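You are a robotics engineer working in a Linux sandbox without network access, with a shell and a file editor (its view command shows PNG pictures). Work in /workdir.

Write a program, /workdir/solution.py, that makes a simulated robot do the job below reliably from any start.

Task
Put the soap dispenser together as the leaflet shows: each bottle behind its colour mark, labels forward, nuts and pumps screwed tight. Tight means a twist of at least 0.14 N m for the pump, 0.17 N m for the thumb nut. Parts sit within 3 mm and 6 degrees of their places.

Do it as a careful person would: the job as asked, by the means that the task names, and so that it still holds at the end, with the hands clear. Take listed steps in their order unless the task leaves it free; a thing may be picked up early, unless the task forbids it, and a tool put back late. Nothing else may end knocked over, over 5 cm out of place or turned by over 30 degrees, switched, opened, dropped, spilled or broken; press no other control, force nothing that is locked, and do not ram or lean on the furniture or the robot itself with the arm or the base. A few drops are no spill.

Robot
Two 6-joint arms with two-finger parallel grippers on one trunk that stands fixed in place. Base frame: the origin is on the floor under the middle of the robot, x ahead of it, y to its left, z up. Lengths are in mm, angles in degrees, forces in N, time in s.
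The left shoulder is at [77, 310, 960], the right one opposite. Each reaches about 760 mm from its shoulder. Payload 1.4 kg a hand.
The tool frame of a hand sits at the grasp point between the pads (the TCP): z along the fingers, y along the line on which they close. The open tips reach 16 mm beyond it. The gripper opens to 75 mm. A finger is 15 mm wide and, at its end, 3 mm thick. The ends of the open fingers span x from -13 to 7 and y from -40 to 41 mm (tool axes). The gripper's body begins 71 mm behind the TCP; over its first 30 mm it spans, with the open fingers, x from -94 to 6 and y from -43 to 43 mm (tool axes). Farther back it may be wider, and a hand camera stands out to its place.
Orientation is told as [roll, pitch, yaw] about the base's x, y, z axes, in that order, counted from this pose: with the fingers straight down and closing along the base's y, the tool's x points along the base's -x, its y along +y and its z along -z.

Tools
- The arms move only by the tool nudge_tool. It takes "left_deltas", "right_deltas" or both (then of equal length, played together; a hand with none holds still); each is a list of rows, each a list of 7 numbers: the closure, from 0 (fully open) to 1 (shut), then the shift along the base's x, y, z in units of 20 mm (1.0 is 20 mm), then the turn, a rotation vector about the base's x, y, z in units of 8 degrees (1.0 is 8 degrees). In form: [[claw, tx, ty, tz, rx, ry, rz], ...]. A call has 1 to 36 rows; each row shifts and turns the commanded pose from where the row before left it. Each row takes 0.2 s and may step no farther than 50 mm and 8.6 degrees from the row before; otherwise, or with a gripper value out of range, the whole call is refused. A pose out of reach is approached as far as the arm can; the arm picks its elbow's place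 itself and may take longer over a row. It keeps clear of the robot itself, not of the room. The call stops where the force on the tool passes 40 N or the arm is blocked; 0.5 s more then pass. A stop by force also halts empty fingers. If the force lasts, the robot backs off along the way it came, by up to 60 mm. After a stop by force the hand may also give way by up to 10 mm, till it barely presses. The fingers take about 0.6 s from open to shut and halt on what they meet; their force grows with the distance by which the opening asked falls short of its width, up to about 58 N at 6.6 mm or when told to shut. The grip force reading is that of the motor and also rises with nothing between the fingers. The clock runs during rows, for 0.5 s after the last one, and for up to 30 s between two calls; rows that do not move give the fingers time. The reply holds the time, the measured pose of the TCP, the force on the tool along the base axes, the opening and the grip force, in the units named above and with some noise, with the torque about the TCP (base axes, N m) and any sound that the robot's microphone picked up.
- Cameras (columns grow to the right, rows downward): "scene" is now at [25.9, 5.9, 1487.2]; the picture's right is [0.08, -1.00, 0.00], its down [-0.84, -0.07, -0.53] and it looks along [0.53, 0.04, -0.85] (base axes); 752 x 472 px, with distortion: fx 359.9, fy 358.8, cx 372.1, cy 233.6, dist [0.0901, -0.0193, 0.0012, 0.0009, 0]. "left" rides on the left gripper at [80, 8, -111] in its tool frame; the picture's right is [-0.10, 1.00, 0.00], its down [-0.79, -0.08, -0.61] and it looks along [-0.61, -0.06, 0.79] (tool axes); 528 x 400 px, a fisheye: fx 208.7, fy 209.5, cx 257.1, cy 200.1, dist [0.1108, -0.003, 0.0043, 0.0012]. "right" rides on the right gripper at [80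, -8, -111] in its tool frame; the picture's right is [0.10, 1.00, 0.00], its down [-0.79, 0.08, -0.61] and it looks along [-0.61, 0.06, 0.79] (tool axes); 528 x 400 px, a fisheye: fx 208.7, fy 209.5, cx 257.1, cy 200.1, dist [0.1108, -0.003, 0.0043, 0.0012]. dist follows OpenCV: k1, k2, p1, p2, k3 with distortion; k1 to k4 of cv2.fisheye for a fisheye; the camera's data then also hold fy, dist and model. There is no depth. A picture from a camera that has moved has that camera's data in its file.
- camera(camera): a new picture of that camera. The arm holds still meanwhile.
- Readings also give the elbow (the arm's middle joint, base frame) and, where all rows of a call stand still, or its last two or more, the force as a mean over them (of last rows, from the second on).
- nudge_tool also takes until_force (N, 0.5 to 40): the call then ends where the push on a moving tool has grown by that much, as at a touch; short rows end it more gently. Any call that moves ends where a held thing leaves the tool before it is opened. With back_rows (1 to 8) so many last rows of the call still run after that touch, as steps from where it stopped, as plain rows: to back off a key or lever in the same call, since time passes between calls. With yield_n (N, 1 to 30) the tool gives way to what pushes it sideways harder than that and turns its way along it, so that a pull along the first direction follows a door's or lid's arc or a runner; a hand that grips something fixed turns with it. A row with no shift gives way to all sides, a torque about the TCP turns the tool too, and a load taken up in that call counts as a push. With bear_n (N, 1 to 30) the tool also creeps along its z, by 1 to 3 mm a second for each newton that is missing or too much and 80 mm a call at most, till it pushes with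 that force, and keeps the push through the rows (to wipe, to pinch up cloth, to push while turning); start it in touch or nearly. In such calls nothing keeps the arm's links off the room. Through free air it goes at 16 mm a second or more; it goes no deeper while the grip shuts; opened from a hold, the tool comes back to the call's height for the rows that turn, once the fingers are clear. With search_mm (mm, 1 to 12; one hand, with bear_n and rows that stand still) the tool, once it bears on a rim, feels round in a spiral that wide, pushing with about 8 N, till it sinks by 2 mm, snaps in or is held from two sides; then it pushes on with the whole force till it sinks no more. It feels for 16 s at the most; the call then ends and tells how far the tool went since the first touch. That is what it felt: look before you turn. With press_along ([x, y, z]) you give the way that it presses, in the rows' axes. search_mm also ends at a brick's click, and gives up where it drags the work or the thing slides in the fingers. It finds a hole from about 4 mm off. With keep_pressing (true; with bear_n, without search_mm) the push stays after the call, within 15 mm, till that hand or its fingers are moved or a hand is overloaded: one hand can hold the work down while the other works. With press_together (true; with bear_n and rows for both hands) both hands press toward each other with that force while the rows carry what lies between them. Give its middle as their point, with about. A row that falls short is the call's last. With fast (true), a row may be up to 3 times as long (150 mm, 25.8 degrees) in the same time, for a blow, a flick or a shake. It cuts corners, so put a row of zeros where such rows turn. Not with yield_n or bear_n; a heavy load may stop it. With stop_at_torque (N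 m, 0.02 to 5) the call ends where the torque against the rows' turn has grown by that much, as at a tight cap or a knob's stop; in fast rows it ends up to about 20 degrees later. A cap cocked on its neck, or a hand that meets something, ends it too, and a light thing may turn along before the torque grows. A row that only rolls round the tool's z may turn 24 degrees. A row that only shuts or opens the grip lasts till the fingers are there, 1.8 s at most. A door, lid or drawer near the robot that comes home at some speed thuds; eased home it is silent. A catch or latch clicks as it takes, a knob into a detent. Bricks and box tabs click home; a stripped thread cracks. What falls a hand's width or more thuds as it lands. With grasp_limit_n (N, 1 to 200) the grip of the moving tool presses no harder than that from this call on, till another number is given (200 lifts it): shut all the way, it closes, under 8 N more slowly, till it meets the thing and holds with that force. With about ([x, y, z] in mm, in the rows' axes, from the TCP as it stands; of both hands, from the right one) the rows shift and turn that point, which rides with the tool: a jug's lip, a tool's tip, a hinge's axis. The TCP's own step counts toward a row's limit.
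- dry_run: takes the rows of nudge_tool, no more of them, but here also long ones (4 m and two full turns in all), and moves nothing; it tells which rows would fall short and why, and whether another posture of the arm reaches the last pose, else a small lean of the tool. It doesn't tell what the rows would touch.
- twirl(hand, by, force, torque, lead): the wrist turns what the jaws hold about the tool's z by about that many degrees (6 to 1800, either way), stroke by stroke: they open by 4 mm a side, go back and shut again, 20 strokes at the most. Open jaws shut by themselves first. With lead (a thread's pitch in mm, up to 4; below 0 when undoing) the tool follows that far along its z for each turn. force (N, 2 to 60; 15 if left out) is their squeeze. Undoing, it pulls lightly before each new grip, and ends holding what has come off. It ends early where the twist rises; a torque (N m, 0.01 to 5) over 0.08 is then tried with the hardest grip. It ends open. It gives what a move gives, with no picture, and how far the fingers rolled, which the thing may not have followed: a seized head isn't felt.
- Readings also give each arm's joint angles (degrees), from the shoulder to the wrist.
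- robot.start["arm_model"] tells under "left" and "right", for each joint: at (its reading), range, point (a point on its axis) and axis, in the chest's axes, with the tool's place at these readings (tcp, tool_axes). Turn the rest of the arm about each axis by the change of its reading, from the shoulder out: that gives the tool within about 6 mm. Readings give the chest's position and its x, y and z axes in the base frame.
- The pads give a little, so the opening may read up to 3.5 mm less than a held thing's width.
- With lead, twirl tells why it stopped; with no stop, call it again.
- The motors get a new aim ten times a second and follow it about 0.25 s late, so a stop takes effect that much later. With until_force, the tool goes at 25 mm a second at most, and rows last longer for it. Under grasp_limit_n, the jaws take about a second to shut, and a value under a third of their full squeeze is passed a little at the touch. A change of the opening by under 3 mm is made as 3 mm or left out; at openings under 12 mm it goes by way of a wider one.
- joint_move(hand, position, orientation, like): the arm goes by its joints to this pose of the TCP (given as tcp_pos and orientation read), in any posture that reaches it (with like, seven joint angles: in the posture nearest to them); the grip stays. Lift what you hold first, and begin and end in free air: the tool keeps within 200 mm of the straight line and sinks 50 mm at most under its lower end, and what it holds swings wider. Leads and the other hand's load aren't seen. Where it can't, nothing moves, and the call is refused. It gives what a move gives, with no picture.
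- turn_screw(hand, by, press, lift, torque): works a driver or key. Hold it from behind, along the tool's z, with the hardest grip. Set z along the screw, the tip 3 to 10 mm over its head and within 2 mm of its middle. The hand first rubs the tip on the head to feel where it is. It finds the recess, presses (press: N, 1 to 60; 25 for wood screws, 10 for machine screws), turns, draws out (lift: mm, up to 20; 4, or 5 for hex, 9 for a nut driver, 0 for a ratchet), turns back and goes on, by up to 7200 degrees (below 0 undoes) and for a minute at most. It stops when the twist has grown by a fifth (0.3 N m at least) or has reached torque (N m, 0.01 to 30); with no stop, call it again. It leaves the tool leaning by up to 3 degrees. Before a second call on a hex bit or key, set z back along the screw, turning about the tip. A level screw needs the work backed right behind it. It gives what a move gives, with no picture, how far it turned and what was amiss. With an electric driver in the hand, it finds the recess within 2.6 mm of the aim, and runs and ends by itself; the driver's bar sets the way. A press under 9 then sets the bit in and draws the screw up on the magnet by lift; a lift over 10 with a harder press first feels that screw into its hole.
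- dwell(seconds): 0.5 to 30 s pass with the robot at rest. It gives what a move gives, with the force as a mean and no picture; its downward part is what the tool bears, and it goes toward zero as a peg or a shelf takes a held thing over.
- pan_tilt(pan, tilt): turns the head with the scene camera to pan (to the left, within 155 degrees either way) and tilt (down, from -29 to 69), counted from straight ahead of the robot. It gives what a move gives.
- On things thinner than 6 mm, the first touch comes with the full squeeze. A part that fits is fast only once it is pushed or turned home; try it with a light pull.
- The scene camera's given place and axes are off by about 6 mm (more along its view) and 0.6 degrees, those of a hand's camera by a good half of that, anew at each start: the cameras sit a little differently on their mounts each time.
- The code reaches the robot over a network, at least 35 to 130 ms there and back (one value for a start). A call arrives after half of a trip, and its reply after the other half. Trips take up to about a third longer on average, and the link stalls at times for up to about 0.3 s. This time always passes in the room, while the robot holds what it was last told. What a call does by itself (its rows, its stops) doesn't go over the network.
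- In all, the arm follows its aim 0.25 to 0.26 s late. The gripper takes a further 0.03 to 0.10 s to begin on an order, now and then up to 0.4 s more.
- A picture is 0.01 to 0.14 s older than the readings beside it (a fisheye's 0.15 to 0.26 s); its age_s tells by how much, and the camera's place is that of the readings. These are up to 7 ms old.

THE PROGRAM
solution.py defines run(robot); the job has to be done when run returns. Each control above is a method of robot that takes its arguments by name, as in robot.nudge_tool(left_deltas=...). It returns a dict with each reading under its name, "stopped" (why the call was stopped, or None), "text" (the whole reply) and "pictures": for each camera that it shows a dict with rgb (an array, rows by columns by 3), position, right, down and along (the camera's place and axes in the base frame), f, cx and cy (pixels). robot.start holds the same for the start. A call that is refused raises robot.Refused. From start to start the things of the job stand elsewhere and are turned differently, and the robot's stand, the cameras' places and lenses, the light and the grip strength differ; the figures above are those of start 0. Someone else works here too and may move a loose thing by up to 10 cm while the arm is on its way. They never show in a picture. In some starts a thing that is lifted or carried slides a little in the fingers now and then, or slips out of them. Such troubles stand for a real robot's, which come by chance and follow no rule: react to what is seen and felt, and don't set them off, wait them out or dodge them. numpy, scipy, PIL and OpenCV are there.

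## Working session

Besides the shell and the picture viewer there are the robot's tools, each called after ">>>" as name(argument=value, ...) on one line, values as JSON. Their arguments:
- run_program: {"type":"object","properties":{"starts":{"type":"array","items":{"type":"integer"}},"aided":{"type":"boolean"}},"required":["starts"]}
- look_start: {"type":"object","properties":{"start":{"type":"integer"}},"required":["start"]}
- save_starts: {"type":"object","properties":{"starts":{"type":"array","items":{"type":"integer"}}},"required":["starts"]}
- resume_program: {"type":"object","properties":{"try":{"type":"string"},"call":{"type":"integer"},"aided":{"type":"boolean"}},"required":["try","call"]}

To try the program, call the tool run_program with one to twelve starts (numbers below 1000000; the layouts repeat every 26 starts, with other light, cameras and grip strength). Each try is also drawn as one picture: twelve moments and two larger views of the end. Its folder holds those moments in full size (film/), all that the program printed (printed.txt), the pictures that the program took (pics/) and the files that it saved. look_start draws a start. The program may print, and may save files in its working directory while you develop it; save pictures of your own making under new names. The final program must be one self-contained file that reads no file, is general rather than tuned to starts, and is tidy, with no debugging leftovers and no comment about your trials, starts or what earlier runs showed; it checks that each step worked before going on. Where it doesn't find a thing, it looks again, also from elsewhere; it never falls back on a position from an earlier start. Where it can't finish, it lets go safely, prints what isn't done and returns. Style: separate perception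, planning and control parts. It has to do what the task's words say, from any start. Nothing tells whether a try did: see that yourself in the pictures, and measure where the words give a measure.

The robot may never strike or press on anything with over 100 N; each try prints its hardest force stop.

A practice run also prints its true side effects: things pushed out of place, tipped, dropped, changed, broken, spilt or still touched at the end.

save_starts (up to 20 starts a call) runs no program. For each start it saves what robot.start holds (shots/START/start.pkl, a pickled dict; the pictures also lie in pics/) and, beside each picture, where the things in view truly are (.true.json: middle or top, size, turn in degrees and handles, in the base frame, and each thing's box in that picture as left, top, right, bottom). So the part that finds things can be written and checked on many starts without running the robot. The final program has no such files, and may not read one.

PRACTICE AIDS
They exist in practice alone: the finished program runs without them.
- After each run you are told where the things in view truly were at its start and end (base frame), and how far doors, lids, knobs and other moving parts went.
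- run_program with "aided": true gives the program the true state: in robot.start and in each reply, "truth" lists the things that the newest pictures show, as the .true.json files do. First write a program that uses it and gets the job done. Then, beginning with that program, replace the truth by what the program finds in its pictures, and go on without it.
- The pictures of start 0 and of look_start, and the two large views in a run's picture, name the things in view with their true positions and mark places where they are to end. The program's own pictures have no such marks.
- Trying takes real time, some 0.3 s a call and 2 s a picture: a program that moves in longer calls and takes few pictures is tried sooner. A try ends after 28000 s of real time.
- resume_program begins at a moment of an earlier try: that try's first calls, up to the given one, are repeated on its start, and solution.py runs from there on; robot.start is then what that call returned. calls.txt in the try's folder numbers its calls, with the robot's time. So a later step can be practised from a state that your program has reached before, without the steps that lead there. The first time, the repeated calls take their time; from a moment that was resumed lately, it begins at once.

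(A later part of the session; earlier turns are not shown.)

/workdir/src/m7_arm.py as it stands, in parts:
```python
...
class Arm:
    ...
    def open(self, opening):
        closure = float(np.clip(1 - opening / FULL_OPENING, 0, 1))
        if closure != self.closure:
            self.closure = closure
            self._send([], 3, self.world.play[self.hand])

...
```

```bash
cd /workdir && cat src/m9_job.py
```

```text
# ==================================================================================================
# Planning: the job
# ==================================================================================================

TRIES = 5                 # at each step
HEAD_PANS, HEAD_TILT = (12, -12, 34), 58
SURE = 0.975              # the odds at which a label's side counts as known
NECK_TOP = BASE[2] + BOTTLE_TOP - THREADS["pump"].seat        # over a pump's seat

BOTTLE_FEED = Feed(35, 1.5, ((16, 23), (-2, 5)))
PLATE_FEED = Feed(28, 1.2, ((15, 21.5), (-1, 9)))
NUT_FEED = Feed(13, 0.7, ((-1, 8.4),))
TUBE_FEED = Feed(NECK_TOP + TUBE + 8, 2.5, ((NECK_TOP + TUBE - 16, NECK_TOP + TUBE - 6),))
COLLAR_FEED = Feed(NECK_TOP + 4, 1.0, ((-2, 11),))
NUT_START, PUMP_START = 60.0, 35.0                # turns that make a thread hold
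PAN_LEAN, PAN_PITCH = 16.0, 2.5


def tipped_pan(end, pitch, along=0.0, forward=0.0, up=0.0):
    """The pan in the holder's frame, tipped onto the front corner at one end and shifted toward that corner."""
    tipped = about((end * PAN[0], -PAN[1], 0), turned(x=PAN_LEAN) @ turned(y=end * pitch))
    return moved(end * along, PAN_Y - forward, BASE[2] + up) @ tipped


class Job:
    """The leaflet's steps. Each one first looks at how far it has got, so it can be tried again."""

    def __init__(self, robot):
        self.robot, self.world = robot, World(robot.start)
        self.watch = Watch(robot, self.world)
        self.hands = Hands(robot, self.world, self.watch)

    def steps(self):
        """What to do, by which method, and with which arguments."""
        return [("find the parts", self.get_acquainted), ("stand the holder within reach", self.stand_holder),
                *((f"put the {name} in", self.fit_bottle, name) for name in ("green bottle", "white bottle", "orange bottle")),
                ("put the lock plate on", self.fit_plate),
                *((f"screw the {name} on", self.fit_nut, name) for name in NUTS),
                *((f"screw the {name} on", self.fit_pump, name) for name in PUMPS),
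                ("put the drip pan in", self.fit_pan), ("check the dispenser", self.check)]

    def run(self):
        steps = self.steps()
        while steps and self.attempt(*steps[0]):
            steps.pop(0)
        print("Not done: " + "; ".join(step[0] for step in steps) if steps else "The dispenser is put together.")

    def attempt(self, what, method, *arguments):
        for tries in range(TRIES):
            try:
                if tries:
                    self.hands.clear()
                    self.watch.survey()
                method(*arguments)
                return True
            except (Trouble, self.robot.Refused) as trouble:
                print(f"Could not {what}: {trouble}.")
        with contextlib.suppress(Trouble, self.robot.Refused):
            self.hands.clear()
        return False

    # ---- looking

    def look_from(self, hand, place, worth):
        """Go to the view that is worth most. Returns whether there was one."""
        tool = choose_view(self.watch, hand, place, worth)
        if tool is not None:
            self.hands.travel(hand, tool)
            self.hands.arms[hand].open(FULL_OPENING)
        return tool is not None

    def locate(self, *names):
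        """Search for those of these things whose place is not known, with the head and then with the hands."""
        world = self.world
        for pan in HEAD_PANS:
            if not world.shapes.keys() >= set(names):
                self.hands.park(*SIDE)
                self.robot.pan_tilt(pan=pan, tilt=HEAD_TILT)
                self.watch.survey()
        for name in names:
            if name not in world.shapes and not (world.shapes and self.search_by_hand(name)):
                raise Trouble(f"the {name} is nowhere to be seen")

    def search_by_hand(self, name):
        world = self.world
        places = [world.pose(other)[:3, 3] for other in (name, "holder", "pump board", "bottle board") if other in world.nodes]
        for place in places:
            hand = nearest_hand(place)
            unseen = grid(place[0] + np.arange(-120, 121, 20), place[1] + np.arange(-120, 121, 20), [TABLE + 15])

            def shown(view):
                return (view.free[view.index(view.project(unseen))] > 0) & view.unhidden(unseen, world.solids())

            for _ in range(2):
                if len(unseen) > 20 and self.look_from(hand, place, lambda view: shown(view).sum()):
                    view = self.watch.picture(hand)
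                    self.watch.learn(view)
                    if self.watch.search(view, name, (place[:2] - 140, place[:2] + 140)):
                        return True
                    unseen = unseen[~shown(view)]
        return False

    def get_acquainted(self):
        """Find the parts, then let each hand look at those on its side, which calibrates its arm."""
        self.locate("holder")
        places = [pose[:3, 3] for _, pose in self.world.solids()]
        for hand in ("right", "left"):
            middle = np.mean([place for place in places if nearest_hand(place) == hand] or places, 0)
            radius = np.clip(length(middle[:2] - shoulder(hand)[:2]) - 50, 280, 390)
            point, good = from_polar(hand, (radius, bearing(hand, middle), 950, 0, 0, 0))[:3, 3], 0
            for spin in (-45, 45, 0, -80, 80):
                if good < 2:
                    self.hands.travel(hand, viewing_pose(hand, point, 10, spin))
                    good += len(self.watch.see(hand)) > 1
            if good < 2:
                raise Trouble(f"the {hand} camera does not show the parts")

    def read_label(self, name):
        """The side of a bottle that bears its label. Looks from as many places as that takes."""
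        world, labels = self.world, self.watch.labels

        def worth(view):
            odds, total = label_odds(labels[name]), 0.0
            for k in np.flatnonzero(odds > 0.01):
                sharpness = label_pixels(view, world.pose(name) @ turned(z=90 * k), others)[1]
                total += odds[k] * np.clip(sharpness - 0.22, 0, 0.4)
            return total and total * view.outline(world.shapes[name], world.pose(name)).share

        for _ in range(6):
            place, others = world.pose(name)[:3, 3], world.solids(name)
            if label_odds(labels[name]).max() > SURE or not self.look_from(nearest_hand(place), place, worth):
                break
            self.watch.see(nearest_hand(place), name)
        return int(labels[name].argmax())

    def inspect(self, hand, name):
        """Look at a part once more, from a side that differs from where the hand's camera is now."""
        world, pose = self.world, self.world.pose(name)
        before, others = world.pose(hand + " camera")[:3, 3] - pose[:3, 3], world.solids(name)

        def worth(view):
            sight = view.pose[:3, 3] - pose[:3, 3]
            apart = length(np.cross(sight, before)) / length(sight) / length(before)
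            return apart * view.outline(world.shapes[name], pose, others).share / length(sight)

        if self.look_from(hand, pose[:3, 3], worth):
            self.watch.see(hand, name)

    def sits(self, name, seat, across=2.7, up=1.5, tilt=3.0):
        """Whether a part is on the holder, close to a seat that is given in the holder's frame."""
        if name not in self.world.shapes or self.world.parent(name) != "holder":
            return False
        off, period = inverse(seat) @ self.world.pose(name, "holder"), self.world.shapes[name].period
        turn = wrap(heading(off), 360 if name in MARKS else period)
        return length(off[:2, 3]) < across and abs(off[2, 3]) < up and lean(off) < tilt and abs(turn) < 5.5

    def rest(self, name, seat):
        """Having seen that a part sits, believe that it lies flat at its seat's height."""
        pose = self.world.pose(name, "holder")
        self.world.put(name, upright(*pose[:2, 3], seat[2, 3], heading(pose)), spread_on_plane(0.5, 0.5), "holder")

    # ---- the steps

    def stand_holder(self):
        world = self.world
        for _ in range(3):
            self.locate("holder")
            pose, goal = world.pose("holder"), choose_holder_place(world)
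            now, then = reach_margin(np.array([(*T[:2, 3], heading(T)) for T in (pose, goal)]))
            if now > 3 or then < now + 10:
                return
            self.hands.drag(choose_grasp(world, "holder", [Way(goal, [blend(pose, goal, s) for s in (0.5, 1)], 0)]))

    def ways_to(self, seat, heights, cost=0.0):
        """The way straight down to a seat that is given in the holder's frame."""
        return Way(seat, [moved(z=z) @ self.world.pose("holder") @ seat for z in heights], cost)

    def bottle_ways(self, name, side):
        """Into the pocket from its front or back. A wrong turn is a stopgap, to be put right by a second grasp."""
        ways = []
        for k in range(4):
            seat = moved(MARKS[name], ROW, BASE[2]) @ turned(z=-90 * k)
            if k == side or not self.sits(name, seat):
                down = self.ways_to(seat, (BOTTLE_FEED.hover + 8, 0), 0 if k == side else 60 + 10 * ((k - side) % 2 == 0))
                ways += [down._replace(poses=[self.world.pose("holder") @ moved(0, y, BOTTLE_FEED.hover + 14) @ seat,
                                              *down.poses]) for y in (-65, 65)]
        return sorted(ways, key=lambda way: way.cost)

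    def fit_bottle(self, name):
        world, hands = self.world, self.hands
        self.locate("holder", name)
        for _ in range(4):
            side = self.read_label(name)
            seat = moved(MARKS[name], ROW, BASE[2]) @ turned(z=-90 * side)
            if self.sits(name, seat):
                self.rest(name, seat)
                return
            plan, in_pocket = choose_grasp(world, name, self.bottle_ways(name, side)), world.parent(name) == "holder"
            hand, entry = plan.hand, inverse(world.pose("holder")) @ plan.way.poses[0]
            hands.take(name, plan)
            if in_pocket:
                out = upright(*entry[:3, 3], heading(world.pose(name, "holder")))
                hands.shift(hand, name, world.pose(name), world.pose("holder") @ out, 8)
            hands.bring(hand, name, world.pose("holder") @ entry)
            if self.watch.labels[name].argmax() != side:
                raise Trouble("its label is on another side")
            hover = moved(z=BOTTLE_FEED.hover + 6) @ plan.way.seat
            hands.shift(hand, name, world.pose("holder") @ entry, world.pose("holder") @ hover, 8)
            hands.feed(hand, name, lambda: world.pose("holder") @ plan.way.seat, grid([-20, 20], [-20, 20], [0]), BOTTLE_FEED)
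            hands.let_go(hand, name, "holder", plan.way.seat)
            self.watch.see(hand, name)
        raise Trouble("it does not sit as it should")

    def fit_plate(self):
        world, hands, seat = self.world, self.hands, moved(0, ROW, POST_TOP)
        self.locate("holder", "plate")
        if not self.sits("plate", seat, tilt=1.5):
            plan = choose_grasp(world, "plate", [self.ways_to(seat @ turned(z=yaw), (45, 0)) for yaw in (0, 180)])
            hands.take("plate", plan)
            hands.bring(plan.hand, "plate", moved(z=45) @ world.pose("holder") @ plan.way.seat)
            hands.feed(plan.hand, "plate", lambda: world.pose("holder") @ plan.way.seat,
                       grid([-POST, POST], [0], [0]), PLATE_FEED)
            hands.let_go(plan.hand, "plate", "holder", moved(z=1) @ plan.way.seat, (1, 1, 2.5, 2, 1.5, 1))
            self.watch.see(plan.hand, "plate")
            if not self.sits("plate", seat, tilt=1.5):
                self.inspect(plan.hand, "plate")
            if not self.sits("plate", seat, tilt=1.5):
                raise Trouble("it does not lie on the posts")
        self.rest("plate", seat)

    def is_threaded(self, name, axis, highest):
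        """Whether a part stands on a thread whose seat is given in the holder's frame."""
        if name not in self.world.shapes or self.world.parent(name) != "holder":
            return False
        off = inverse(axis) @ self.world.pose(name, "holder")
        return length(off[:2, 3]) < 2.7 and -1.5 < off[2, 3] < highest and lean(off) < 5

    def screw_ways(self, seat, arrival, start):
        ways = [self.ways_to(seat @ turned(z=yaw), (arrival, 0)) for yaw in range(0, 360, 10)]
        return [way._replace(poses=[*way.poses, way.poses[-1] @ turned(z=-start)]) for way in ways]

    def fit_nut(self, name):
        world, hands = self.world, self.hands
        seat = moved(POST * (2 * NUTS.index(name) - 1), ROW, THREADS["nut"].seat)
        self.locate("holder", name)
        if not self.is_threaded(name, seat, 8.4):
            plan = choose_grasp(world, name, self.screw_ways(seat, 30, NUT_START))
            hands.take(name, plan)
            hands.bring(plan.hand, name, moved(z=30) @ world.pose("holder") @ plan.way.seat)
            hands.feed(plan.hand, name, lambda: world.pose("holder") @ plan.way.seat, np.zeros((1, 3)), NUT_FEED)
            hands.start_thread(plan.hand, name, world.pose("holder") @ plan.way.seat, NUT_FEED.steps[-1][0], NUT_START)
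            self.watch.see(plan.hand, name)
            if not self.is_threaded(name, seat, 8.4):
                raise Trouble("it did not take the thread")
        hands.tighten(name)
        self.rest(name, seat)

    def neck_seat(self, bottle, yaw=0.0):
        """Where a pump sits on a bottle, in the holder's frame."""
        return upright(*carry(self.world.pose(bottle, "holder"), (0, 0, SHOULDER))[:2], THREADS["pump"].seat, yaw)

    def fit_pump(self, name):
        """The pumps go on from the bottle farthest from their board, so the hand need not reach over one."""
        world, hands = self.world, self.hands
        self.locate("holder", name, *MARKS)
        bottle = next((bottle for bottle in MARKS if self.is_threaded(name, self.neck_seat(bottle), 11)), None)
        if bottle is None:
            bare = [bottle for bottle in MARKS
                    if not any(self.is_threaded(pump, self.neck_seat(bottle), 11) for pump in PUMPS)]
            bottle = max(bare, key=lambda bottle: length(world.pose(bottle)[:3, 3] - shoulder("right")))
            plan = choose_grasp(world, name, self.screw_ways(self.neck_seat(bottle), TUBE_FEED.hover + 6, PUMP_START))

            def seat():
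                return world.pose("holder") @ self.neck_seat(bottle, heading(plan.way.seat))

            hands.take(name, plan)
            hands.bring(plan.hand, name, moved(z=TUBE_FEED.hover + 6) @ seat())
            hands.feed(plan.hand, name, seat, np.array([(0, 0, -TUBE), (0, 0, 0)]), TUBE_FEED)
            hands.shift(plan.hand, name, moved(z=TUBE_FEED.steps[-1][0]) @ seat(), moved(z=COLLAR_FEED.hover + 4) @ seat(), 6)
            hands.feed(plan.hand, name, seat, np.zeros((1, 3)), COLLAR_FEED)
            hands.start_thread(plan.hand, name, seat(), COLLAR_FEED.steps[-1][0], PUMP_START)
            world.loosen(bottle, spread_on_plane(0.5, 1.5))
            self.watch.see(plan.hand, name)
            if not self.is_threaded(name, self.neck_seat(bottle), 11):
                raise Trouble("it did not take the thread")
        world.loosen(bottle, spread_on_plane(0.5, 1.5))
        hands.tighten(name)
        world.loosen(bottle, spread_on_plane(0.5, 1.5))

    def fit_pan(self):
        """The bottles leave room only for a leaning hand. So the pan is set on a corner and slid into the rim's."""
        world, hands, seat = self.world, self.hands, moved(0, PAN_Y, BASE[2])
        self.locate("holder", "pan")
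        if not self.sits("pan", seat, up=1.2, tilt=2.5):
            ways = [self.ways_to(tipped_pan(end, PAN_PITCH, -3, -2.5) @ turned(z=yaw), (45, 0))
                    for end in (-1, 1) for yaw in (0, 180)]
            ways = [way._replace(poses=[world.pose("holder") @ moved(0, -15, 45) @ way.seat, way.poses[1]]) for way in ways]
            plan = choose_grasp(world, "pan", ways)
            hand, landing = plan.hand, plan.way.seat
            end, flip = np.sign(landing[0, 2]), turned(z=180 * (landing[0, 0] < 0))
            hands.take("pan", plan)
            hands.bring(hand, "pan", world.pose("holder") @ moved(0, -15, 45) @ landing)
            hands.shift(hand, "pan", world.pose("pan"), world.pose("holder") @ moved(0, -2, 16) @ landing, 6)
            corner = carry(inverse(flip), [(end * PAN[0], -PAN[1], 0)])
            hands.feed(hand, "pan", lambda: world.pose("holder") @ landing, np.vstack([corner, corner * (-1, 1, 1)]),
                       Feed(11, 1.3, ((-3, 2.2),)))
            stops = [moved(z=-3) @ landing, tipped_pan(end, PAN_PITCH, 7, 6, -3) @ flip, tipped_pan(end, 0, 6, 5, -4) @ flip]
            for a, b in zip(stops, stops[1:]):
                hands.shift(hand, "pan", world.pose("holder") @ a, world.pose("holder") @ b, 2)
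            hands.check_load(hand, "pan")
            hands.let_go(hand, "pan", "holder", moved(z=1) @ seat @ flip, (2, 2, 2, 4, 1.5, 1))
            self.watch.see(hand, "pan")
            self.inspect(hand, "pan")
            if not self.sits("pan", seat, up=1.2, tilt=2.5):
                raise Trouble("it does not lie in its rim")

    def check(self):
        self.hands.park(*SIDE)
        gone = self.watch.learn(self.watch.picture("scene"))[1]
        amiss = [name for name in gone if not name.endswith("board")]
        if amiss:
            raise Trouble("the head camera does not show in place: " + ", ".join(amiss))


def run(robot):
    Job(robot).run()
```

```bash
cd /workdir && cat tmp/devtools.py tmp/lib.py tmp/fake.py ck.sh; ls tmp
```

```text
import pickle,time
np.set_printoptions(suppress=True,linewidth=200,precision=2)
LOG=[]
def save(): pickle.dump(LOG,open('log.pkl','wb'))
def true_poses(tr):
    out={};n={'pump':0,'nut':0}
    for t in tr:
        k={'dispenser holder':'holder','lock plate':'plate','thumb nut':'nut','drip pan':'pan','pump':'pump','bottle board':'bottle board','pump board':'pump board','shampoo refill bottle':'orange bottle','conditioner refill bottle':'white bottle','body wash refill bottle':'green bottle'}.get(t['name'])
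        if not k: continue
        T=upright(*t['centre'][:2],t['foot_top_z'][0],t['yaw'])
        if k=='pump': T=T@moved(0,5.5,60)
        if k in n: n[k]+=1;k+=f' {n[k]}'
        out[k]=T
    return out
def shape_of(k):
    return holder_shape() if k=='holder' else board_shape(k[0]=='p') if 'board' in k else bottle_shape(k.split()[0]) if 'bottle' in k else plate_shape() if k=='plate' else pan_shape() if k=='pan' else nut_shape() if 'nut' in k else pump_shape()
def draw(world,view,names=None,sc=2,crop=True,rgb=None,pad=15):
    O=[view.outline(world.shapes[n],world.pose(n),world.solids(n)) for n in names or world.shapes];uv=np.vstack([o.pixels for o in O]);h,w=view.free.shape
    x0,y0,x1,y1=0,0,w,h
    if crop and len(uv): x0,y0=np.maximum(uv.min(0)-pad,0).astype(int);x1,y1=np.minimum(uv.max(0)+pad,[w,h]).astype(int)
    im=(255*np.clip(view.light/view.middle*.3,0,1)**(1/2.2)*(.6+.4*view.free[...,None])).astype(np.uint8)
    im=cv2.resize(np.ascontiguousarray(im[y0:y1,x0:x1,::-1]),None,fx=sc,fy=sc,interpolation=cv2.INTER_CUBIC)
    for u,v in uv: cv2.circle(im,(int(((u-x0+.5)*sc-.5)*16),int(((v-y0+.5)*sc-.5)*16)),11,(255,0,255),-1,cv2.LINE_AA,4)
    return im
def note(*a):
    print(' '.join(str(np.round(x,2)) if isinstance(x,(float,np.ndarray)) else str(x) for x in a))
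def rel(W,a,b):
    T=W.pose(a,b);return np.r_[T[:3,3],turn_vector(T)].round(1)
class Spy:
    """counts calls"""
    def __init__(s,r): s._r=r;s.n=0;s.start=r.start;s.Refused=r.Refused;s.truth=r.start.get('truth');s.last=None
    def __getattr__(s,k):
        f=getattr(s._r,k)
        def g(**kw):
            s.n+=1;out=f(**kw);s.last=out
            if out.get('truth'): s.truth=out['truth']
            if out.get('stopped'): print('STOP',k,out['stopped'])
            return out
        return g
def checkpoint(J,tag):
    A={h:{k:v for k,v in a.__dict__.items() if k not in('robot','world')} for h,a in J.arms.items()}
    for a in A.values(): a['reply']={k:v for k,v in a['reply'].items() if k not in('pictures','truth','arm_model')}
    W=J.world.copy();W.nodes={k:tuple(v) for k,v in W.nodes.items()};W.shapes=list(W.shapes)
    extra={k:v for k,v in J.__dict__.items() if k not in('robot','world','arms')}
    pickle.dump((W.__dict__,A,extra),open(f'ck_{tag}.pkl','wb'));print('CHECKPOINT',tag,'call',J.robot.n)
def restore(cls,robot,blob):
    import base64,zlib
    Wd,A,extra=pickle.loads(zlib.decompress(base64.b64decode(blob)));J=cls.__new__(cls);J.robot=robot;W=J.world=World.__new__(World);W.__dict__=Wd
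    W.nodes={k:Node(*v) for k,v in W.nodes.items()};W.shapes={k:shape_of(k) for k in W.shapes};J.arms={};J.__dict__.update(extra)
    for h,d in A.items():
        a=Arm.__new__(Arm);a.__dict__=d;a.robot=robot;a.world=W;J.arms[h]=a
    return J
_observe=World.observe
def observe(self,view,*a,**k):
    m=_observe(self,view,*a,**k)
    if SPY and self is SPY[1]:
        cv2.imwrite('o_%03d.jpg'%SPY[0].n,draw(self,view,crop=False,sc=2),[1,88])
    return m
World.observe=observe
SPY=[]
import glob,json,pickle,time,sys,os
for _f in sorted(glob.glob('/workdir/src/m*.py')): exec(compile(open(_f).read(),_f,'exec'))
np.set_printoptions(suppress=True,linewidth=200,precision=2)
def truth(s):
    T={}
    for c in ('scene','left','right'):
        for t in json.load(open(f'/workdir/shots/{s%26}/pics/000_{c}.true.json'))['things']: T[(t['name'],tuple(t['centre']))]=t
    return list(T.values())
def true_poses(tr):
    out={};n={'pump':0,'nut':0}
    for t in tr:
        k={'dispenser holder':'holder','lock plate':'plate','thumb nut':'nut','drip pan':'pan','pump':'pump','bottle board':'bottle board','pump board':'pump board','shampoo refill bottle':'orange bottle','conditioner refill bottle':'white bottle','body wash refill bottle':'green bottle'}.get(t['name'])
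        if not k: continue
        T=upright(*t['centre'][:2],t['foot_top_z'][0],t['yaw'])
        if k=='pump': T=T@moved(0,5.5,60)
        if k in n: n[k]+=1;k+=f' {n[k]}'
        out[k]=T
    return out
def shape_of(k):
    return holder_shape() if k=='holder' else board_shape(k[0]=='p') if 'board' in k else bottle_shape(k.split()[0]) if 'bottle' in k else plate_shape() if k=='plate' else pan_shape() if k=='pan' else nut_shape() if 'nut' in k else pump_shape()
def draw(world,view,names=None,sc=2,crop=True,rgb=None,pad=15):
    O=[view.outline(world.shapes[n],world.pose(n),world.solids(n)) for n in names or world.shapes];uv=np.vstack([o.pixels for o in O]);h,w=view.free.shape
    x0,y0,x1,y1=0,0,w,h
    if crop and len(uv): x0,y0=np.maximum(uv.min(0)-pad,0).astype(int);x1,y1=np.minimum(uv.max(0)+pad,[w,h]).astype(int)
    im=(255*np.clip(view.light/view.middle*.3,0,1)**(1/2.2)*(.6+.4*view.free[...,None])).astype(np.uint8)
    im=cv2.resize(np.ascontiguousarray(im[y0:y1,x0:x1,::-1]),None,fx=sc,fy=sc,interpolation=cv2.INTER_CUBIC)
    for u,v in uv: cv2.circle(im,(int(((u-x0+.5)*sc-.5)*16),int(((v-y0+.5)*sc-.5)*16)),11,(255,0,255),-1,cv2.LINE_AA,4)
    return im
def tile(ims,cols,f='/workdir/tmp/a.png',maxw=1600):
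    ims=list(ims);rows=[]
    for i in range(0,len(ims),cols):
        h=max(m.shape[0] for m in ims[i:i+cols]);rows.append(np.hstack([cv2.copyMakeBorder(m,0,h-m.shape[0],0,2,0) for m in ims[i:i+cols]]))
    w=max(r.shape[1] for r in rows);m=np.vstack([cv2.copyMakeBorder(r,0,2,0,w-r.shape[1],0) for r in rows])
    if w>maxw: m=cv2.resize(m,None,fx=maxw/w,fy=maxw/w,interpolation=cv2.INTER_AREA)
    cv2.imwrite(f,m)
def load_world(f):
    W=World.__new__(World);W.__dict__=pickle.load(open(f,'rb')) if isinstance(f,str) else f;W.nodes={k:Node(*v) for k,v in W.nodes.items()};W.shapes={k:shape_of(k) for k in W.shapes};return W
exec(open('/workdir/tmp/lib.py').read())
# planning-only harness: perfect arm, no vision
def truth_world(s):
    P=true_poses(truth(s));R={'pump 1':PUMPS[0],'pump 2':PUMPS[1],'pump 3':PUMPS[2],'nut 1':NUTS[0],'nut 2':NUTS[1]}
    return {R.get(k,k):T for k,T in P.items()}
class Fake:
    Refused=KeyError
    def __init__(s,n): s.start=pickle.load(open(f'/workdir/shots/{n}/start.pkl','rb'));s.t=0;s.pics=0
    def pan_tilt(s,**k): pass
LOG=[];R=None;CUR=[None]
def _send(self,commands,rest,play,**o):
    R.t+=.2*(len(commands)+rest)+.7
    self.reply=dict(self.reply);w=self.reply[self.hand+'_gripper_width']=kind_of(CUR[0]).width if self.closure==1 else 75*(1-self.closure)
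    self.world.arm_moved(self.hand,self.aim.copy(),play,w)
    self.reply[self.hand+'_wrist_torque']=[0,0,.5 if CUR[0] and CUR[0].split()[-1] in THREADS and J.world.parent(CUR[0])=='holder' and J.hands.height_over_seat(CUR[0])<.9 else .05]
    LOW[0]=min(LOW[0],joint_room(self.aim))
Arm._send=_send;LOW=[99]
_shut=Hands.shut_on
def shut_on(s,h,n,f): CUR[0]=n;_shut(s,h,n,f)
Hands.shut_on=shut_on
_st=Hands.start_thread
def st(s,h,n,seat,d,a):
    _st(s,h,n,seat,d,a);T=s.world.pose(n,'holder');T[2,3]=THREADS[n.split()[-1]].seat+6.7;s.world.put(n,T,SEATED,'holder')
Hands.start_thread=st
_lg=Hands.let_go
def lg(s,h,n,p,T,sp=SEATED):
    if n in('plate','pan'): T=moved(z=-1)@T
    _lg(s,h,n,p,T,sp)
Hands.let_go=lg
def see(s,h,*e): R.pics+=1;return [1,2]
Watch.see=see
def survey(s):
    if not s.world.shapes:
        for k,T in P.items(): s.world.put(k,T,spread_on_plane(3,2),None,THINGS[k][0])
        for k in MARKS: s.labels[k]=np.array([5,-5,-5,-5.])
Watch.survey=survey
Job.check=lambda s:s.hands.park(*SIDE)
_cg=choose_grasp
def choose_grasp(W,n,ways):
    t=time.time();p=_cg(W,n,ways);k=kind_of(n);tools=[moved(z=z)@W.pose(n)@p.grasp for z in (max(k.lift,k.above+15),0)];t2=[T@p.square for T in p.way.poses]
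    LOG.append('%s:%s%d[%d,%d%s]%s'%(n[:2]+n.split()[-1][:2],p.hand[0],lean(p.grasp)+.5,comfort(W,p.hand,tools,hand_points(k.width+18),W.solids()),comfort(W,p.hand,t2,hand_points(k.release),W.solids(n)),' COST' if p.way.cost else '','%.0fs'%(time.time()-t) if time.time()-t>4 else ''));return p
_cs=choose_strokes
def choose_strokes(W,n):
    p=_cs(W,n);LOG.append('(%s%d %d)'%(p.hand[0],p.tilt,p.first-p.last));return p
TRIES=1
for s in map(int,sys.argv[1:]):
    R=Fake(s);P=truth_world(s);J=Job(R);LOG.clear();LOW[0]=99;t=time.time();J.run()
    print(s,'sim %d pics %d cpu %d room %.1f'%(R.t,R.pics,time.time()-t,LOW[0]),*LOG,flush=True)
#!/bin/bash
# ck.sh checkpoint.pkl -> tmp/blob.py
python3 -c "
import base64,zlib,sys
print('BLOB=',repr(base64.b64encode(zlib.compress(open('$1','rb').read()))))" > /workdir/tmp/blob.py
a.png
armdata.pkl
b.png
bg.py
blob.py
c1.py
c2.py
c3.py
common.py
crop.py
devtools.py
dims.pkl
dims_1.5.pkl
dims_2.2.pkl
e10.py
e11.py
e12.py
e13.py
e14.py
e15.py
e16.py
e17.py
e2.py
e3.py
e4.py
e5.py
e6.py
e7.py
e8.py
e9.py
f1.py
f2.py
f3.py
f4.py
f5.py
f6.py
f7.py
fake.py
fingers.pkl
g1.py
h1.py
hold_poses.pkl
hold_poses2.pkl
kin1.py
kin2.py
l2.py
lay.py
lib.py
m0.png
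m12.png
m18.png
m24.png
m6.png
mk1.py
mont.py
o1
o1.py
o2
o2.py
ortho.py
poses3.pkl
poses4.pkl
poses4_1.5.pkl
poses4_2.2.pkl
r1.py
rect.py
s26.jpg
s27.jpg
s28.jpg
s29.jpg
s30.jpg
s31.jpg
s32.jpg
s33.jpg
s34.jpg
s35.jpg
s36.jpg
s37.jpg
shapes0.py
sheet.py
src_old
src_old2
t1.py
t2.py
t2a.txt
t2b.txt
t3.py
t3a.txt
t3b.txt
t4.py
t5.py
tr.py
views.pkl
w26.pkl
w27.pkl
w28.pkl
w29.pkl
w30.pkl
w31.pkl
w32.pkl
w33.pkl
w34.pkl
w35.pkl
w36.pkl
w37.pkl
z.py
```

```bash
cd /workdir && export OMP_NUM_THREADS=1 && (python3 tmp/fake.py 1 2 4 5 6 7 8 9 10 11 12 13 > tmp/fa.txt 2>&1 & python3 tmp/fake.py 14 15 16 17 18 19 20 21 22 23 24 25 > tmp/fb.txt 2>&1 & wait); cat tmp/fa.txt tmp/fb.txt
```

```text
The dispenser is put together.
1 sim 1317 pics 146 cpu 21 room 2.1 hoho:l0[0,0] grbo:l0[0,0] whbo:l8[0,0] orbo:l16[0,0] plpl:r20[0,0] finu:l30[-1,-1] (l0 240) senu:r0[0,0] (r0 240) fipu:r30[0,0] (l10 230) sepu:r25[0,0] (l10 230) thpu:r20[0,0] (l10 230) papa:l0[0,-10]
The dispenser is put together.
2 sim 1325 pics 146 cpu 22 room 2.9 hoho:l0[0,0] grbo:l0[0,0] whbo:l16[0,0] orbo:l16[0,0] plpl:l15[0,0] finu:l30[-1,-1] (l0 240) senu:r0[0,0] (l0 240) fipu:r30[0,0] (l10 230) sepu:r20[0,0] (l10 230) thpu:r20[0,0] (l10 230) papa:l0[0,-10]
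The dispenser is put together.
4 sim 1331 pics 146 cpu 22 room 2.8 hoho:l0[0,0] grbo:l0[0,0] whbo:l16[0,0] orbo:l16[0,0] plpl:r20[0,0] finu:r0[0,0] (r0 240) senu:r40[-2,-2] (l0 240) fipu:r30[0,0] (l10 230) sepu:r25[0,0] (l10 230) thpu:r20[0,0] (l10 230) papa:l10[0,-11]
The dispenser is put together.
5 sim 1321 pics 146 cpu 25 room 2.9 hoho:l0[0,0] grbo:l0[0,0] whbo:l0[0,0] orbo:l16[0,0] plpl:l0[0,0] finu:r0[0,0] (l0 240) senu:l30[-1,-1] (l0 240) fipu:r30[0,0] (l10 230) sepu:r25[0,0] (l10 230) thpu:r20[0,0] (l10 230) papa:l0[0,-10]
The dispenser is put together.
6 sim 1321 pics 147 cpu 29 room 2.5 hoho:l0[0,0] grbo:l0[0,0] whbo:l0[0,0] orbo:l8[0,0] plpl:l0[0,0] finu:l30[-1,-1] (l10 230) senu:r10[0,0] (l0 240) fipu:r30[0,0] (l10 230) sepu:r25[0,0] (l10 230) thpu:r20[0,0] (l10 230) papa:l0[0,-10]
The dispenser is put together.
7 sim 1303 pics 146 cpu 21 room 2.7 hoho:l0[0,0] grbo:l0[0,0] whbo:l0[0,0] orbo:l0[0,0] plpl:l0[0,0] finu:l20[0,0] (l0 240) senu:r0[0,0] (l0 240) fipu:r30[0,0] (l10 230) sepu:r20[0,0] (l10 230) thpu:r15[0,0] (l10 230) papa:l0[0,-10]
The dispenser is put together.
8 sim 1351 pics 147 cpu 20 room 2.6 hoho:l0[0,0] grbo:l0[0,0] whbo:l0[0,0] orbo:l16[0,0] plpl:r15[0,0] finu:r0[0,0] (l0 240) senu:r40[-2,-8] (l10 230) fipu:r30[0,0] (l10 230) sepu:r25[0,0] (l10 230) thpu:r20[0,0] (l10 230) papa:l20[0,-11]
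The dispenser is put together.
9 sim 1280 pics 143 cpu 12 room 2.2 grbo:l0[0,0] whbo:l0[0,0] orbo:l0[0,0] plpl:l0[0,0] finu:l0[0,0] (l0 240) senu:r10[0,0] (l0 250) fipu:l25[0,0] (l10 230) sepu:r25[0,0] (l10 230) thpu:r25[0,0] (l10 230) papa:l0[0,-10]
Could not put the drip pan in: there is no clear way for the left arm.
Not done: put the drip pan in; check the dispenser
10 sim 1347 pics 145 cpu 14 room 3.4 hoho:l0[0,0] grbo:l0[0,0] whbo:l16[0,0] orbo:l16[0,-1] plpl:r10[0,0] finu:r0[0,0] (l0 240) senu:r40[-2,-2] (l0 240) fipu:r30[0,0] (l10 230) sepu:r20[0,0] (l10 230) thpu:r20[0,0] (l10 230) papa:l0[0,-10]
The dispenser is put together.
11 sim 1333 pics 146 cpu 15 room 3.6 hoho:l20[0,0] grbo:l0[0,0] whbo:l0[0,0] orbo:l0[0,0] plpl:r5[0,0] finu:r20[0,0] (l0 240) senu:r0[0,0] (r0 240) fipu:r20[0,0] (l10 230) sepu:r15[0,0] (l10 230) thpu:r10[0,-1] (l10 230) papa:l20[0,-11]
The dispenser is put together.
12 sim 1324 pics 147 cpu 20 room 3.7 hoho:l0[0,0] grbo:l0[0,0] whbo:l0[0,0] orbo:l8[0,0] plpl:l10[0,0] finu:l30[-1,-1] (l10 230) senu:r0[0,0] (l0 240) fipu:r30[0,0] (l10 230) sepu:r20[0,0] (l10 230) thpu:r15[0,0] (l10 230) papa:l0[0,-10]
The dispenser is put together.
13 sim 1333 pics 147 cpu 21 room 2.5 hoho:l0[0,0] grbo:l0[0,0] whbo:l0[0,0] orbo:l0[0,0] plpl:l5[0,0] finu:l20[0,0] (l0 245) senu:l30[-1,-1] (l10 230) fipu:r25[0,0] (l10 230) sepu:r25[0,0] (l10 230) thpu:r25[0,0] (l10 230) papa:l0[0,-10]
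The dispenser is put together.
14 sim 1331 pics 146 cpu 21 room 2.8 hoho:l0[0,0] grbo:l0[0,0] whbo:l16[0,0] orbo:l16[0,0] plpl:l15[0,0] finu:r0[0,0] (l0 240) senu:l40[-2,-2] (l0 240) fipu:r30[0,0] (l10 230) sepu:r25[0,0] (l10 230) thpu:r25[0,0] (l10 230) papa:l10[0,-10]
The dispenser is put together.
15 sim 1304 pics 146 cpu 30 room 2.4 hoho:l0[0,0] grbo:l0[0,0] whbo:l0[0,0] orbo:l0[0,0] plpl:l0[0,0] finu:l20[0,0] (l0 240) senu:r10[0,0] (l0 245) fipu:r30[0,0] (l10 230) sepu:r25[0,0] (l10 230) thpu:r20[0,-1] (l10 230) papa:l0[0,-10]
The dispenser is put together.
16 sim 1327 pics 146 cpu 42 room 2.1 hoho:l0[0,0] grbo:l0[0,0] whbo:l0[0,0] orbo:l0[0,0] plpl:l5[0,0] finu:r0[0,0] (l0 245) senu:l30[-1,-1] (l0 240) fipu:r30[0,0] (l10 230) sepu:r25[0,0] (l10 230) thpu:r20[0,0] (l10 230) papa:l0[0,-10]
The dispenser is put together.
17 sim 1368 pics 147 cpu 16 room 3.6 hoho:l0[0,0] grbo:l0[0,0] whbo:l0[0,0] orbo:l0[-1,0] plpl:r30[0,0] finu:l40[-2,-2] (l0 240) senu:r10[0,0] (l10 230) fipu:r30[0,0] (l10 230) sepu:r25[0,0] (l10 230) thpu:r25[0,0] (l10 230) papa:l0[0,-10]
The dispenser is put together.
18 sim 1289 pics 146 cpu 22 room 2.3 hoho:l0[0,0] grbo:l0[0,0] whbo:l0[0,0] orbo:l0[0,0] plpl:l15[0,0] finu:l30[-3,-1] (l0 240) senu:r0[0,0] (r0 240) fipu:r30[0,0] (l10 230) sepu:r25[0,0] (l10 230) thpu:r20[0,0] (l10 230) papa:l0[0,-10]
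The dispenser is put together.
19 sim 1321 pics 146 cpu 38 room 1.8 hoho:l0[0,0] grbo:l0[0,0] whbo:l0[0,0] orbo:l8[0,0] plpl:l0[0,0] finu:r10[0,0] (l0 245) senu:l30[-1,-1] (l0 240) fipu:r30[0,0] (l10 230) sepu:r25[0,0] (l10 230) thpu:r25[0,0] (l10 230) papa:l0[0,-10]
The dispenser is put together.
20 sim 1349 pics 146 cpu 21 room 0.7 hoho:l0[0,0] grbo:l0[0,0] whbo:l16[0,0] orbo:l16[0,0] plpl:r15[0,0] finu:r0[0,0] (l0 240) senu:r40[-2,-2] (l0 240) fipu:r30[0,0] (l10 230) sepu:r25[0,0] (l10 230) thpu:r20[0,0] (l10 230) papa:l10[0,-11]
The dispenser is put together.
21 sim 1347 pics 147 cpu 16 room 2.6 hoho:l0[0,0] grbo:l0[0,0] whbo:l0[0,0] orbo:l0[0,0] plpl:l5[0,0] finu:l20[0,0] (l0 245) senu:r30[-1,-1] (l10 230) fipu:r25[0,0] (l10 230) sepu:r25[0,0] (l10 230) thpu:r25[0,0] (l10 230) papa:l0[0,-10]
The dispenser is put together.
22 sim 1359 pics 147 cpu 16 room 3.7 hoho:l0[0,0] grbo:l0[0,0] whbo:l0[0,0] orbo:l0[0,0] plpl:l25[0,0] finu:r10[0,0] (l0 240) senu:r40[-2,-2] (l10 230) fipu:r30[0,0] (l10 230) sepu:r25[0,0] (l10 230) thpu:r20[0,0] (l10 230) papa:l0[0,-10]
The dispenser is put together.
23 sim 1332 pics 147 cpu 25 room 1.2 hoho:l0[0,0] grbo:l0[0,0] whbo:l0[0,0] orbo:l8[0,0] plpl:l0[0,0] finu:l20[0,0] (l10 230) senu:r10[-1,-1] (l0 245) fipu:r30[0,0] (l10 230) sepu:r25[0,0] (l10 230) thpu:r25[0,0] (l10 230) papa:l0[0,-10]
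The dispenser is put together.
24 sim 1321 pics 146 cpu 21 room 2.9 hoho:l0[0,0] grbo:l0[0,0] whbo:l16[0,0] orbo:l32[0,-1] plpl:r15[0,0] finu:r0[0,0] (r0 240) senu:r40[-2,-2] (l0 240) fipu:r35[0,0] (l10 230) sepu:r30[0,0] (l10 230) thpu:r30[0,0] (l10 230) papa:l20[0,-11]
The dispenser is put together.
25 sim 1324 pics 146 cpu 36 room 2.0 hoho:l0[0,0] grbo:l0[0,0] whbo:l0[0,0] orbo:l0[0,0] plpl:l0[0,0] finu:r0[0,0] (l0 245) senu:l30[-1,-1] (l0 240) fipu:r30[0,0] (l10 230) sepu:r25[0,0] (l10 230) thpu:r20[0,0] (l10 230) papa:l0[0,-10]
```

```bash
cd /workdir && python3 - <<'E'
import json
d=json.load(open('shots/0/pics/000_scene.true.json'))
print(d.keys())
for t in d['things']: print(t)
E
ls runs/022_start26; tail -30 runs/022_start26/calls.txt | cut -c1-200; cat tmp/e17.py | head -40
```

```text
dict_keys(['time_s', 'things'])
{'name': 'dispenser holder', 'centre': [467.0, 77.0, 798.0], 'size': [240.0, 124.0, 117.0], 'yaw': -64.0, 'tilt': 0, 'foot_top_z': [740.0, 857.0], 'box': [305, 187, 417, 275]}
{'name': 'shampoo refill bottle', 'centre': [546.0, 324.0, 806.0], 'size': [48.0, 48.0, 114.0], 'yaw': -30.0, 'tilt': 0, 'foot_top_z': [749.0, 863.0], 'box': [242, 169, 279, 211]}
{'name': 'conditioner refill bottle', 'centre': [487.0, 420.0, 806.0], 'size': [48.0, 48.0, 114.0], 'yaw': -119.0, 'tilt': 0, 'foot_top_z': [749.0, 863.0], 'box': [193, 186, 234, 230]}
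{'name': 'body wash refill bottle', 'centre': [456.0, 303.0, 806.0], 'size': [48.0, 48.0, 114.0], 'yaw': -143.0, 'tilt': 0, 'foot_top_z': [749.0, 863.0], 'box': [242, 201, 279, 244]}
{'name': 'lock plate', 'centre': [414.0, -154.0, 763.0], 'size': [238.0, 42.0, 4.0], 'yaw': 6.0, 'tilt': 0, 'foot_top_z': [761.0, 765.0], 'box': [444, 216, 480, 312]}
{'name': 'drip pan', 'centre': [357.0, 403.0, 757.0], 'size': [160.0, 40.0, 17.0], 'yaw': -83.0, 'tilt': 0, 'foot_top_z': [749.0, 766.0], 'box': [168, 255, 248, 277]}
{'name': 'pump', 'centre': [558.0, -134.0, 813.0], 'size': [30.0, 41.0, 105.0], 'yaw': -84.0, 'tilt': 0, 'foot_top_z': [761.0, 866.0], 'box': [448, 175, 463, 207]}
{'name': 'pump', 'centre': [565.0, -204.0, 813.0], 'size': [30.0, 41.0, 105.0], 'yaw': -84.0, 'tilt': 0, 'foot_top_z': [761.0, 866.0], 'box': [477, 174, 495, 206]}
{'name': 'pump', 'centre': [572.0, -274.0, 813.0], 'size': [30.0, 41.0, 105.0], 'yaw': -84.0, 'tilt': 0, 'foot_top_z': [761.0, 866.0], 'box': [506, 173, 527, 206]}
{'name': 'thumb nut', 'centre': [373.0, -269.0, 756.0], 'size': [25.0, 25.0, 15.0], 'yaw': -166.0, 'tilt': 0, 'foot_top_z': [749.0, 764.0], 'box': [509, 276, 523, 288]}
{'name': 'thumb nut', 'centre': [473.0, -277.0, 756.0], 'size': [25.0, 25.0, 15.0], 'yaw': -61.0, 'tilt': 0, 'foot_top_z': [749.0, 764.0], 'box': [508, 236, 521, 248]}
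{'name': 'note block', 'centre': [308.0, 585.0, 780.0], 'size': [52.0, 16.0, 80.0], 'yaw': -86.0, 'tilt': 0, 'foot_top_z': [740.0, 820.0], 'box': [82, 264, 135, 289]}
{'name': 'bottle board', 'centre': [449.0, 390.0, 744.0], 'size': [220.0, 320.0, 9.0], 'yaw': -83.0, 'tilt': 0, 'foot_top_z': [740.0, 749.0], 'box': [164, 180, 282, 301]}
{'name': 'steel cup', 'centre': [308.0, 680.0, 777.0], 'size': [52.0, 52.0, 75.0], 'yaw': -90.0, 'tilt': 0, 'foot_top_z': [740.0, 815.0], 'box': [42, 255, 90, 293]}
{'name': 'green caddy', 'centre': [485.0, 630.0, 772.0], 'size': [170.0, 240.0, 64.0], 'yaw': -90.0, 'tilt': 0, 'foot_top_z': [740.0, 804.0], 'box': [53, 159, 187, 262]}
{'name': 'pump board', 'centre': [456.0, -215.0, 780.0], 'size': [220.0, 320.0, 81.0], 'yaw': -84.0, 'tilt': 0, 'foot_top_z': [740.0, 821.0], 'box': [430, 183, 554, 319]}
calls.txt
film
film.png
pics
printed.txt
solution.py
views.pkl
1 3.6 s nudge_tool
2 6.8 s nudge_tool
3 7.9 s pan_tilt
4 8.0 s camera
5 14.2 s nudge_tool
6 14.2 s camera
7 19.2 s nudge_tool
8 19.2 s camera
9 25.4 s nudge_tool
10 31.9 s nudge_tool
11 31.9 s camera
12 36.9 s nudge_tool
13 36.9 s camera
def run(robot):
    robot=Spy(robot);J=Hands(robot);W=J.world;out=[]
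    P=true_poses(robot.truth)
    J.park('right');J.park('left');robot.pan_tilt(pan=12,tilt=58)
    def snap(c):
        r=robot.camera(camera=c);out.append((c,r['pictures'][c],dict(W.joints),dict(W.play),dict(W.openings)));P.update({k:v for k,v in true_poses(r['truth']).items() if k not in P})
    snap('scene');tr=robot.truth
    H,B,Q=(P[k][:3,3] for k in('holder','bottle board','pump board'))
    for spin in (-50,50):
        J.travel('left',hand_pose('left',((H[0]+B[0])/2,(H[1]+B[1])/2,950),10,spin));snap('left')
    J.park('left')
    for spin in (-50,50):
        J.travel('right',hand_pose('right',(Q[0]+30,Q[1],950),10,spin));snap('right')
    pickle.dump(({k:v for k,v in robot.start.items() if k!='arm_model'},out,tr),open('views.pkl','wb'))
```

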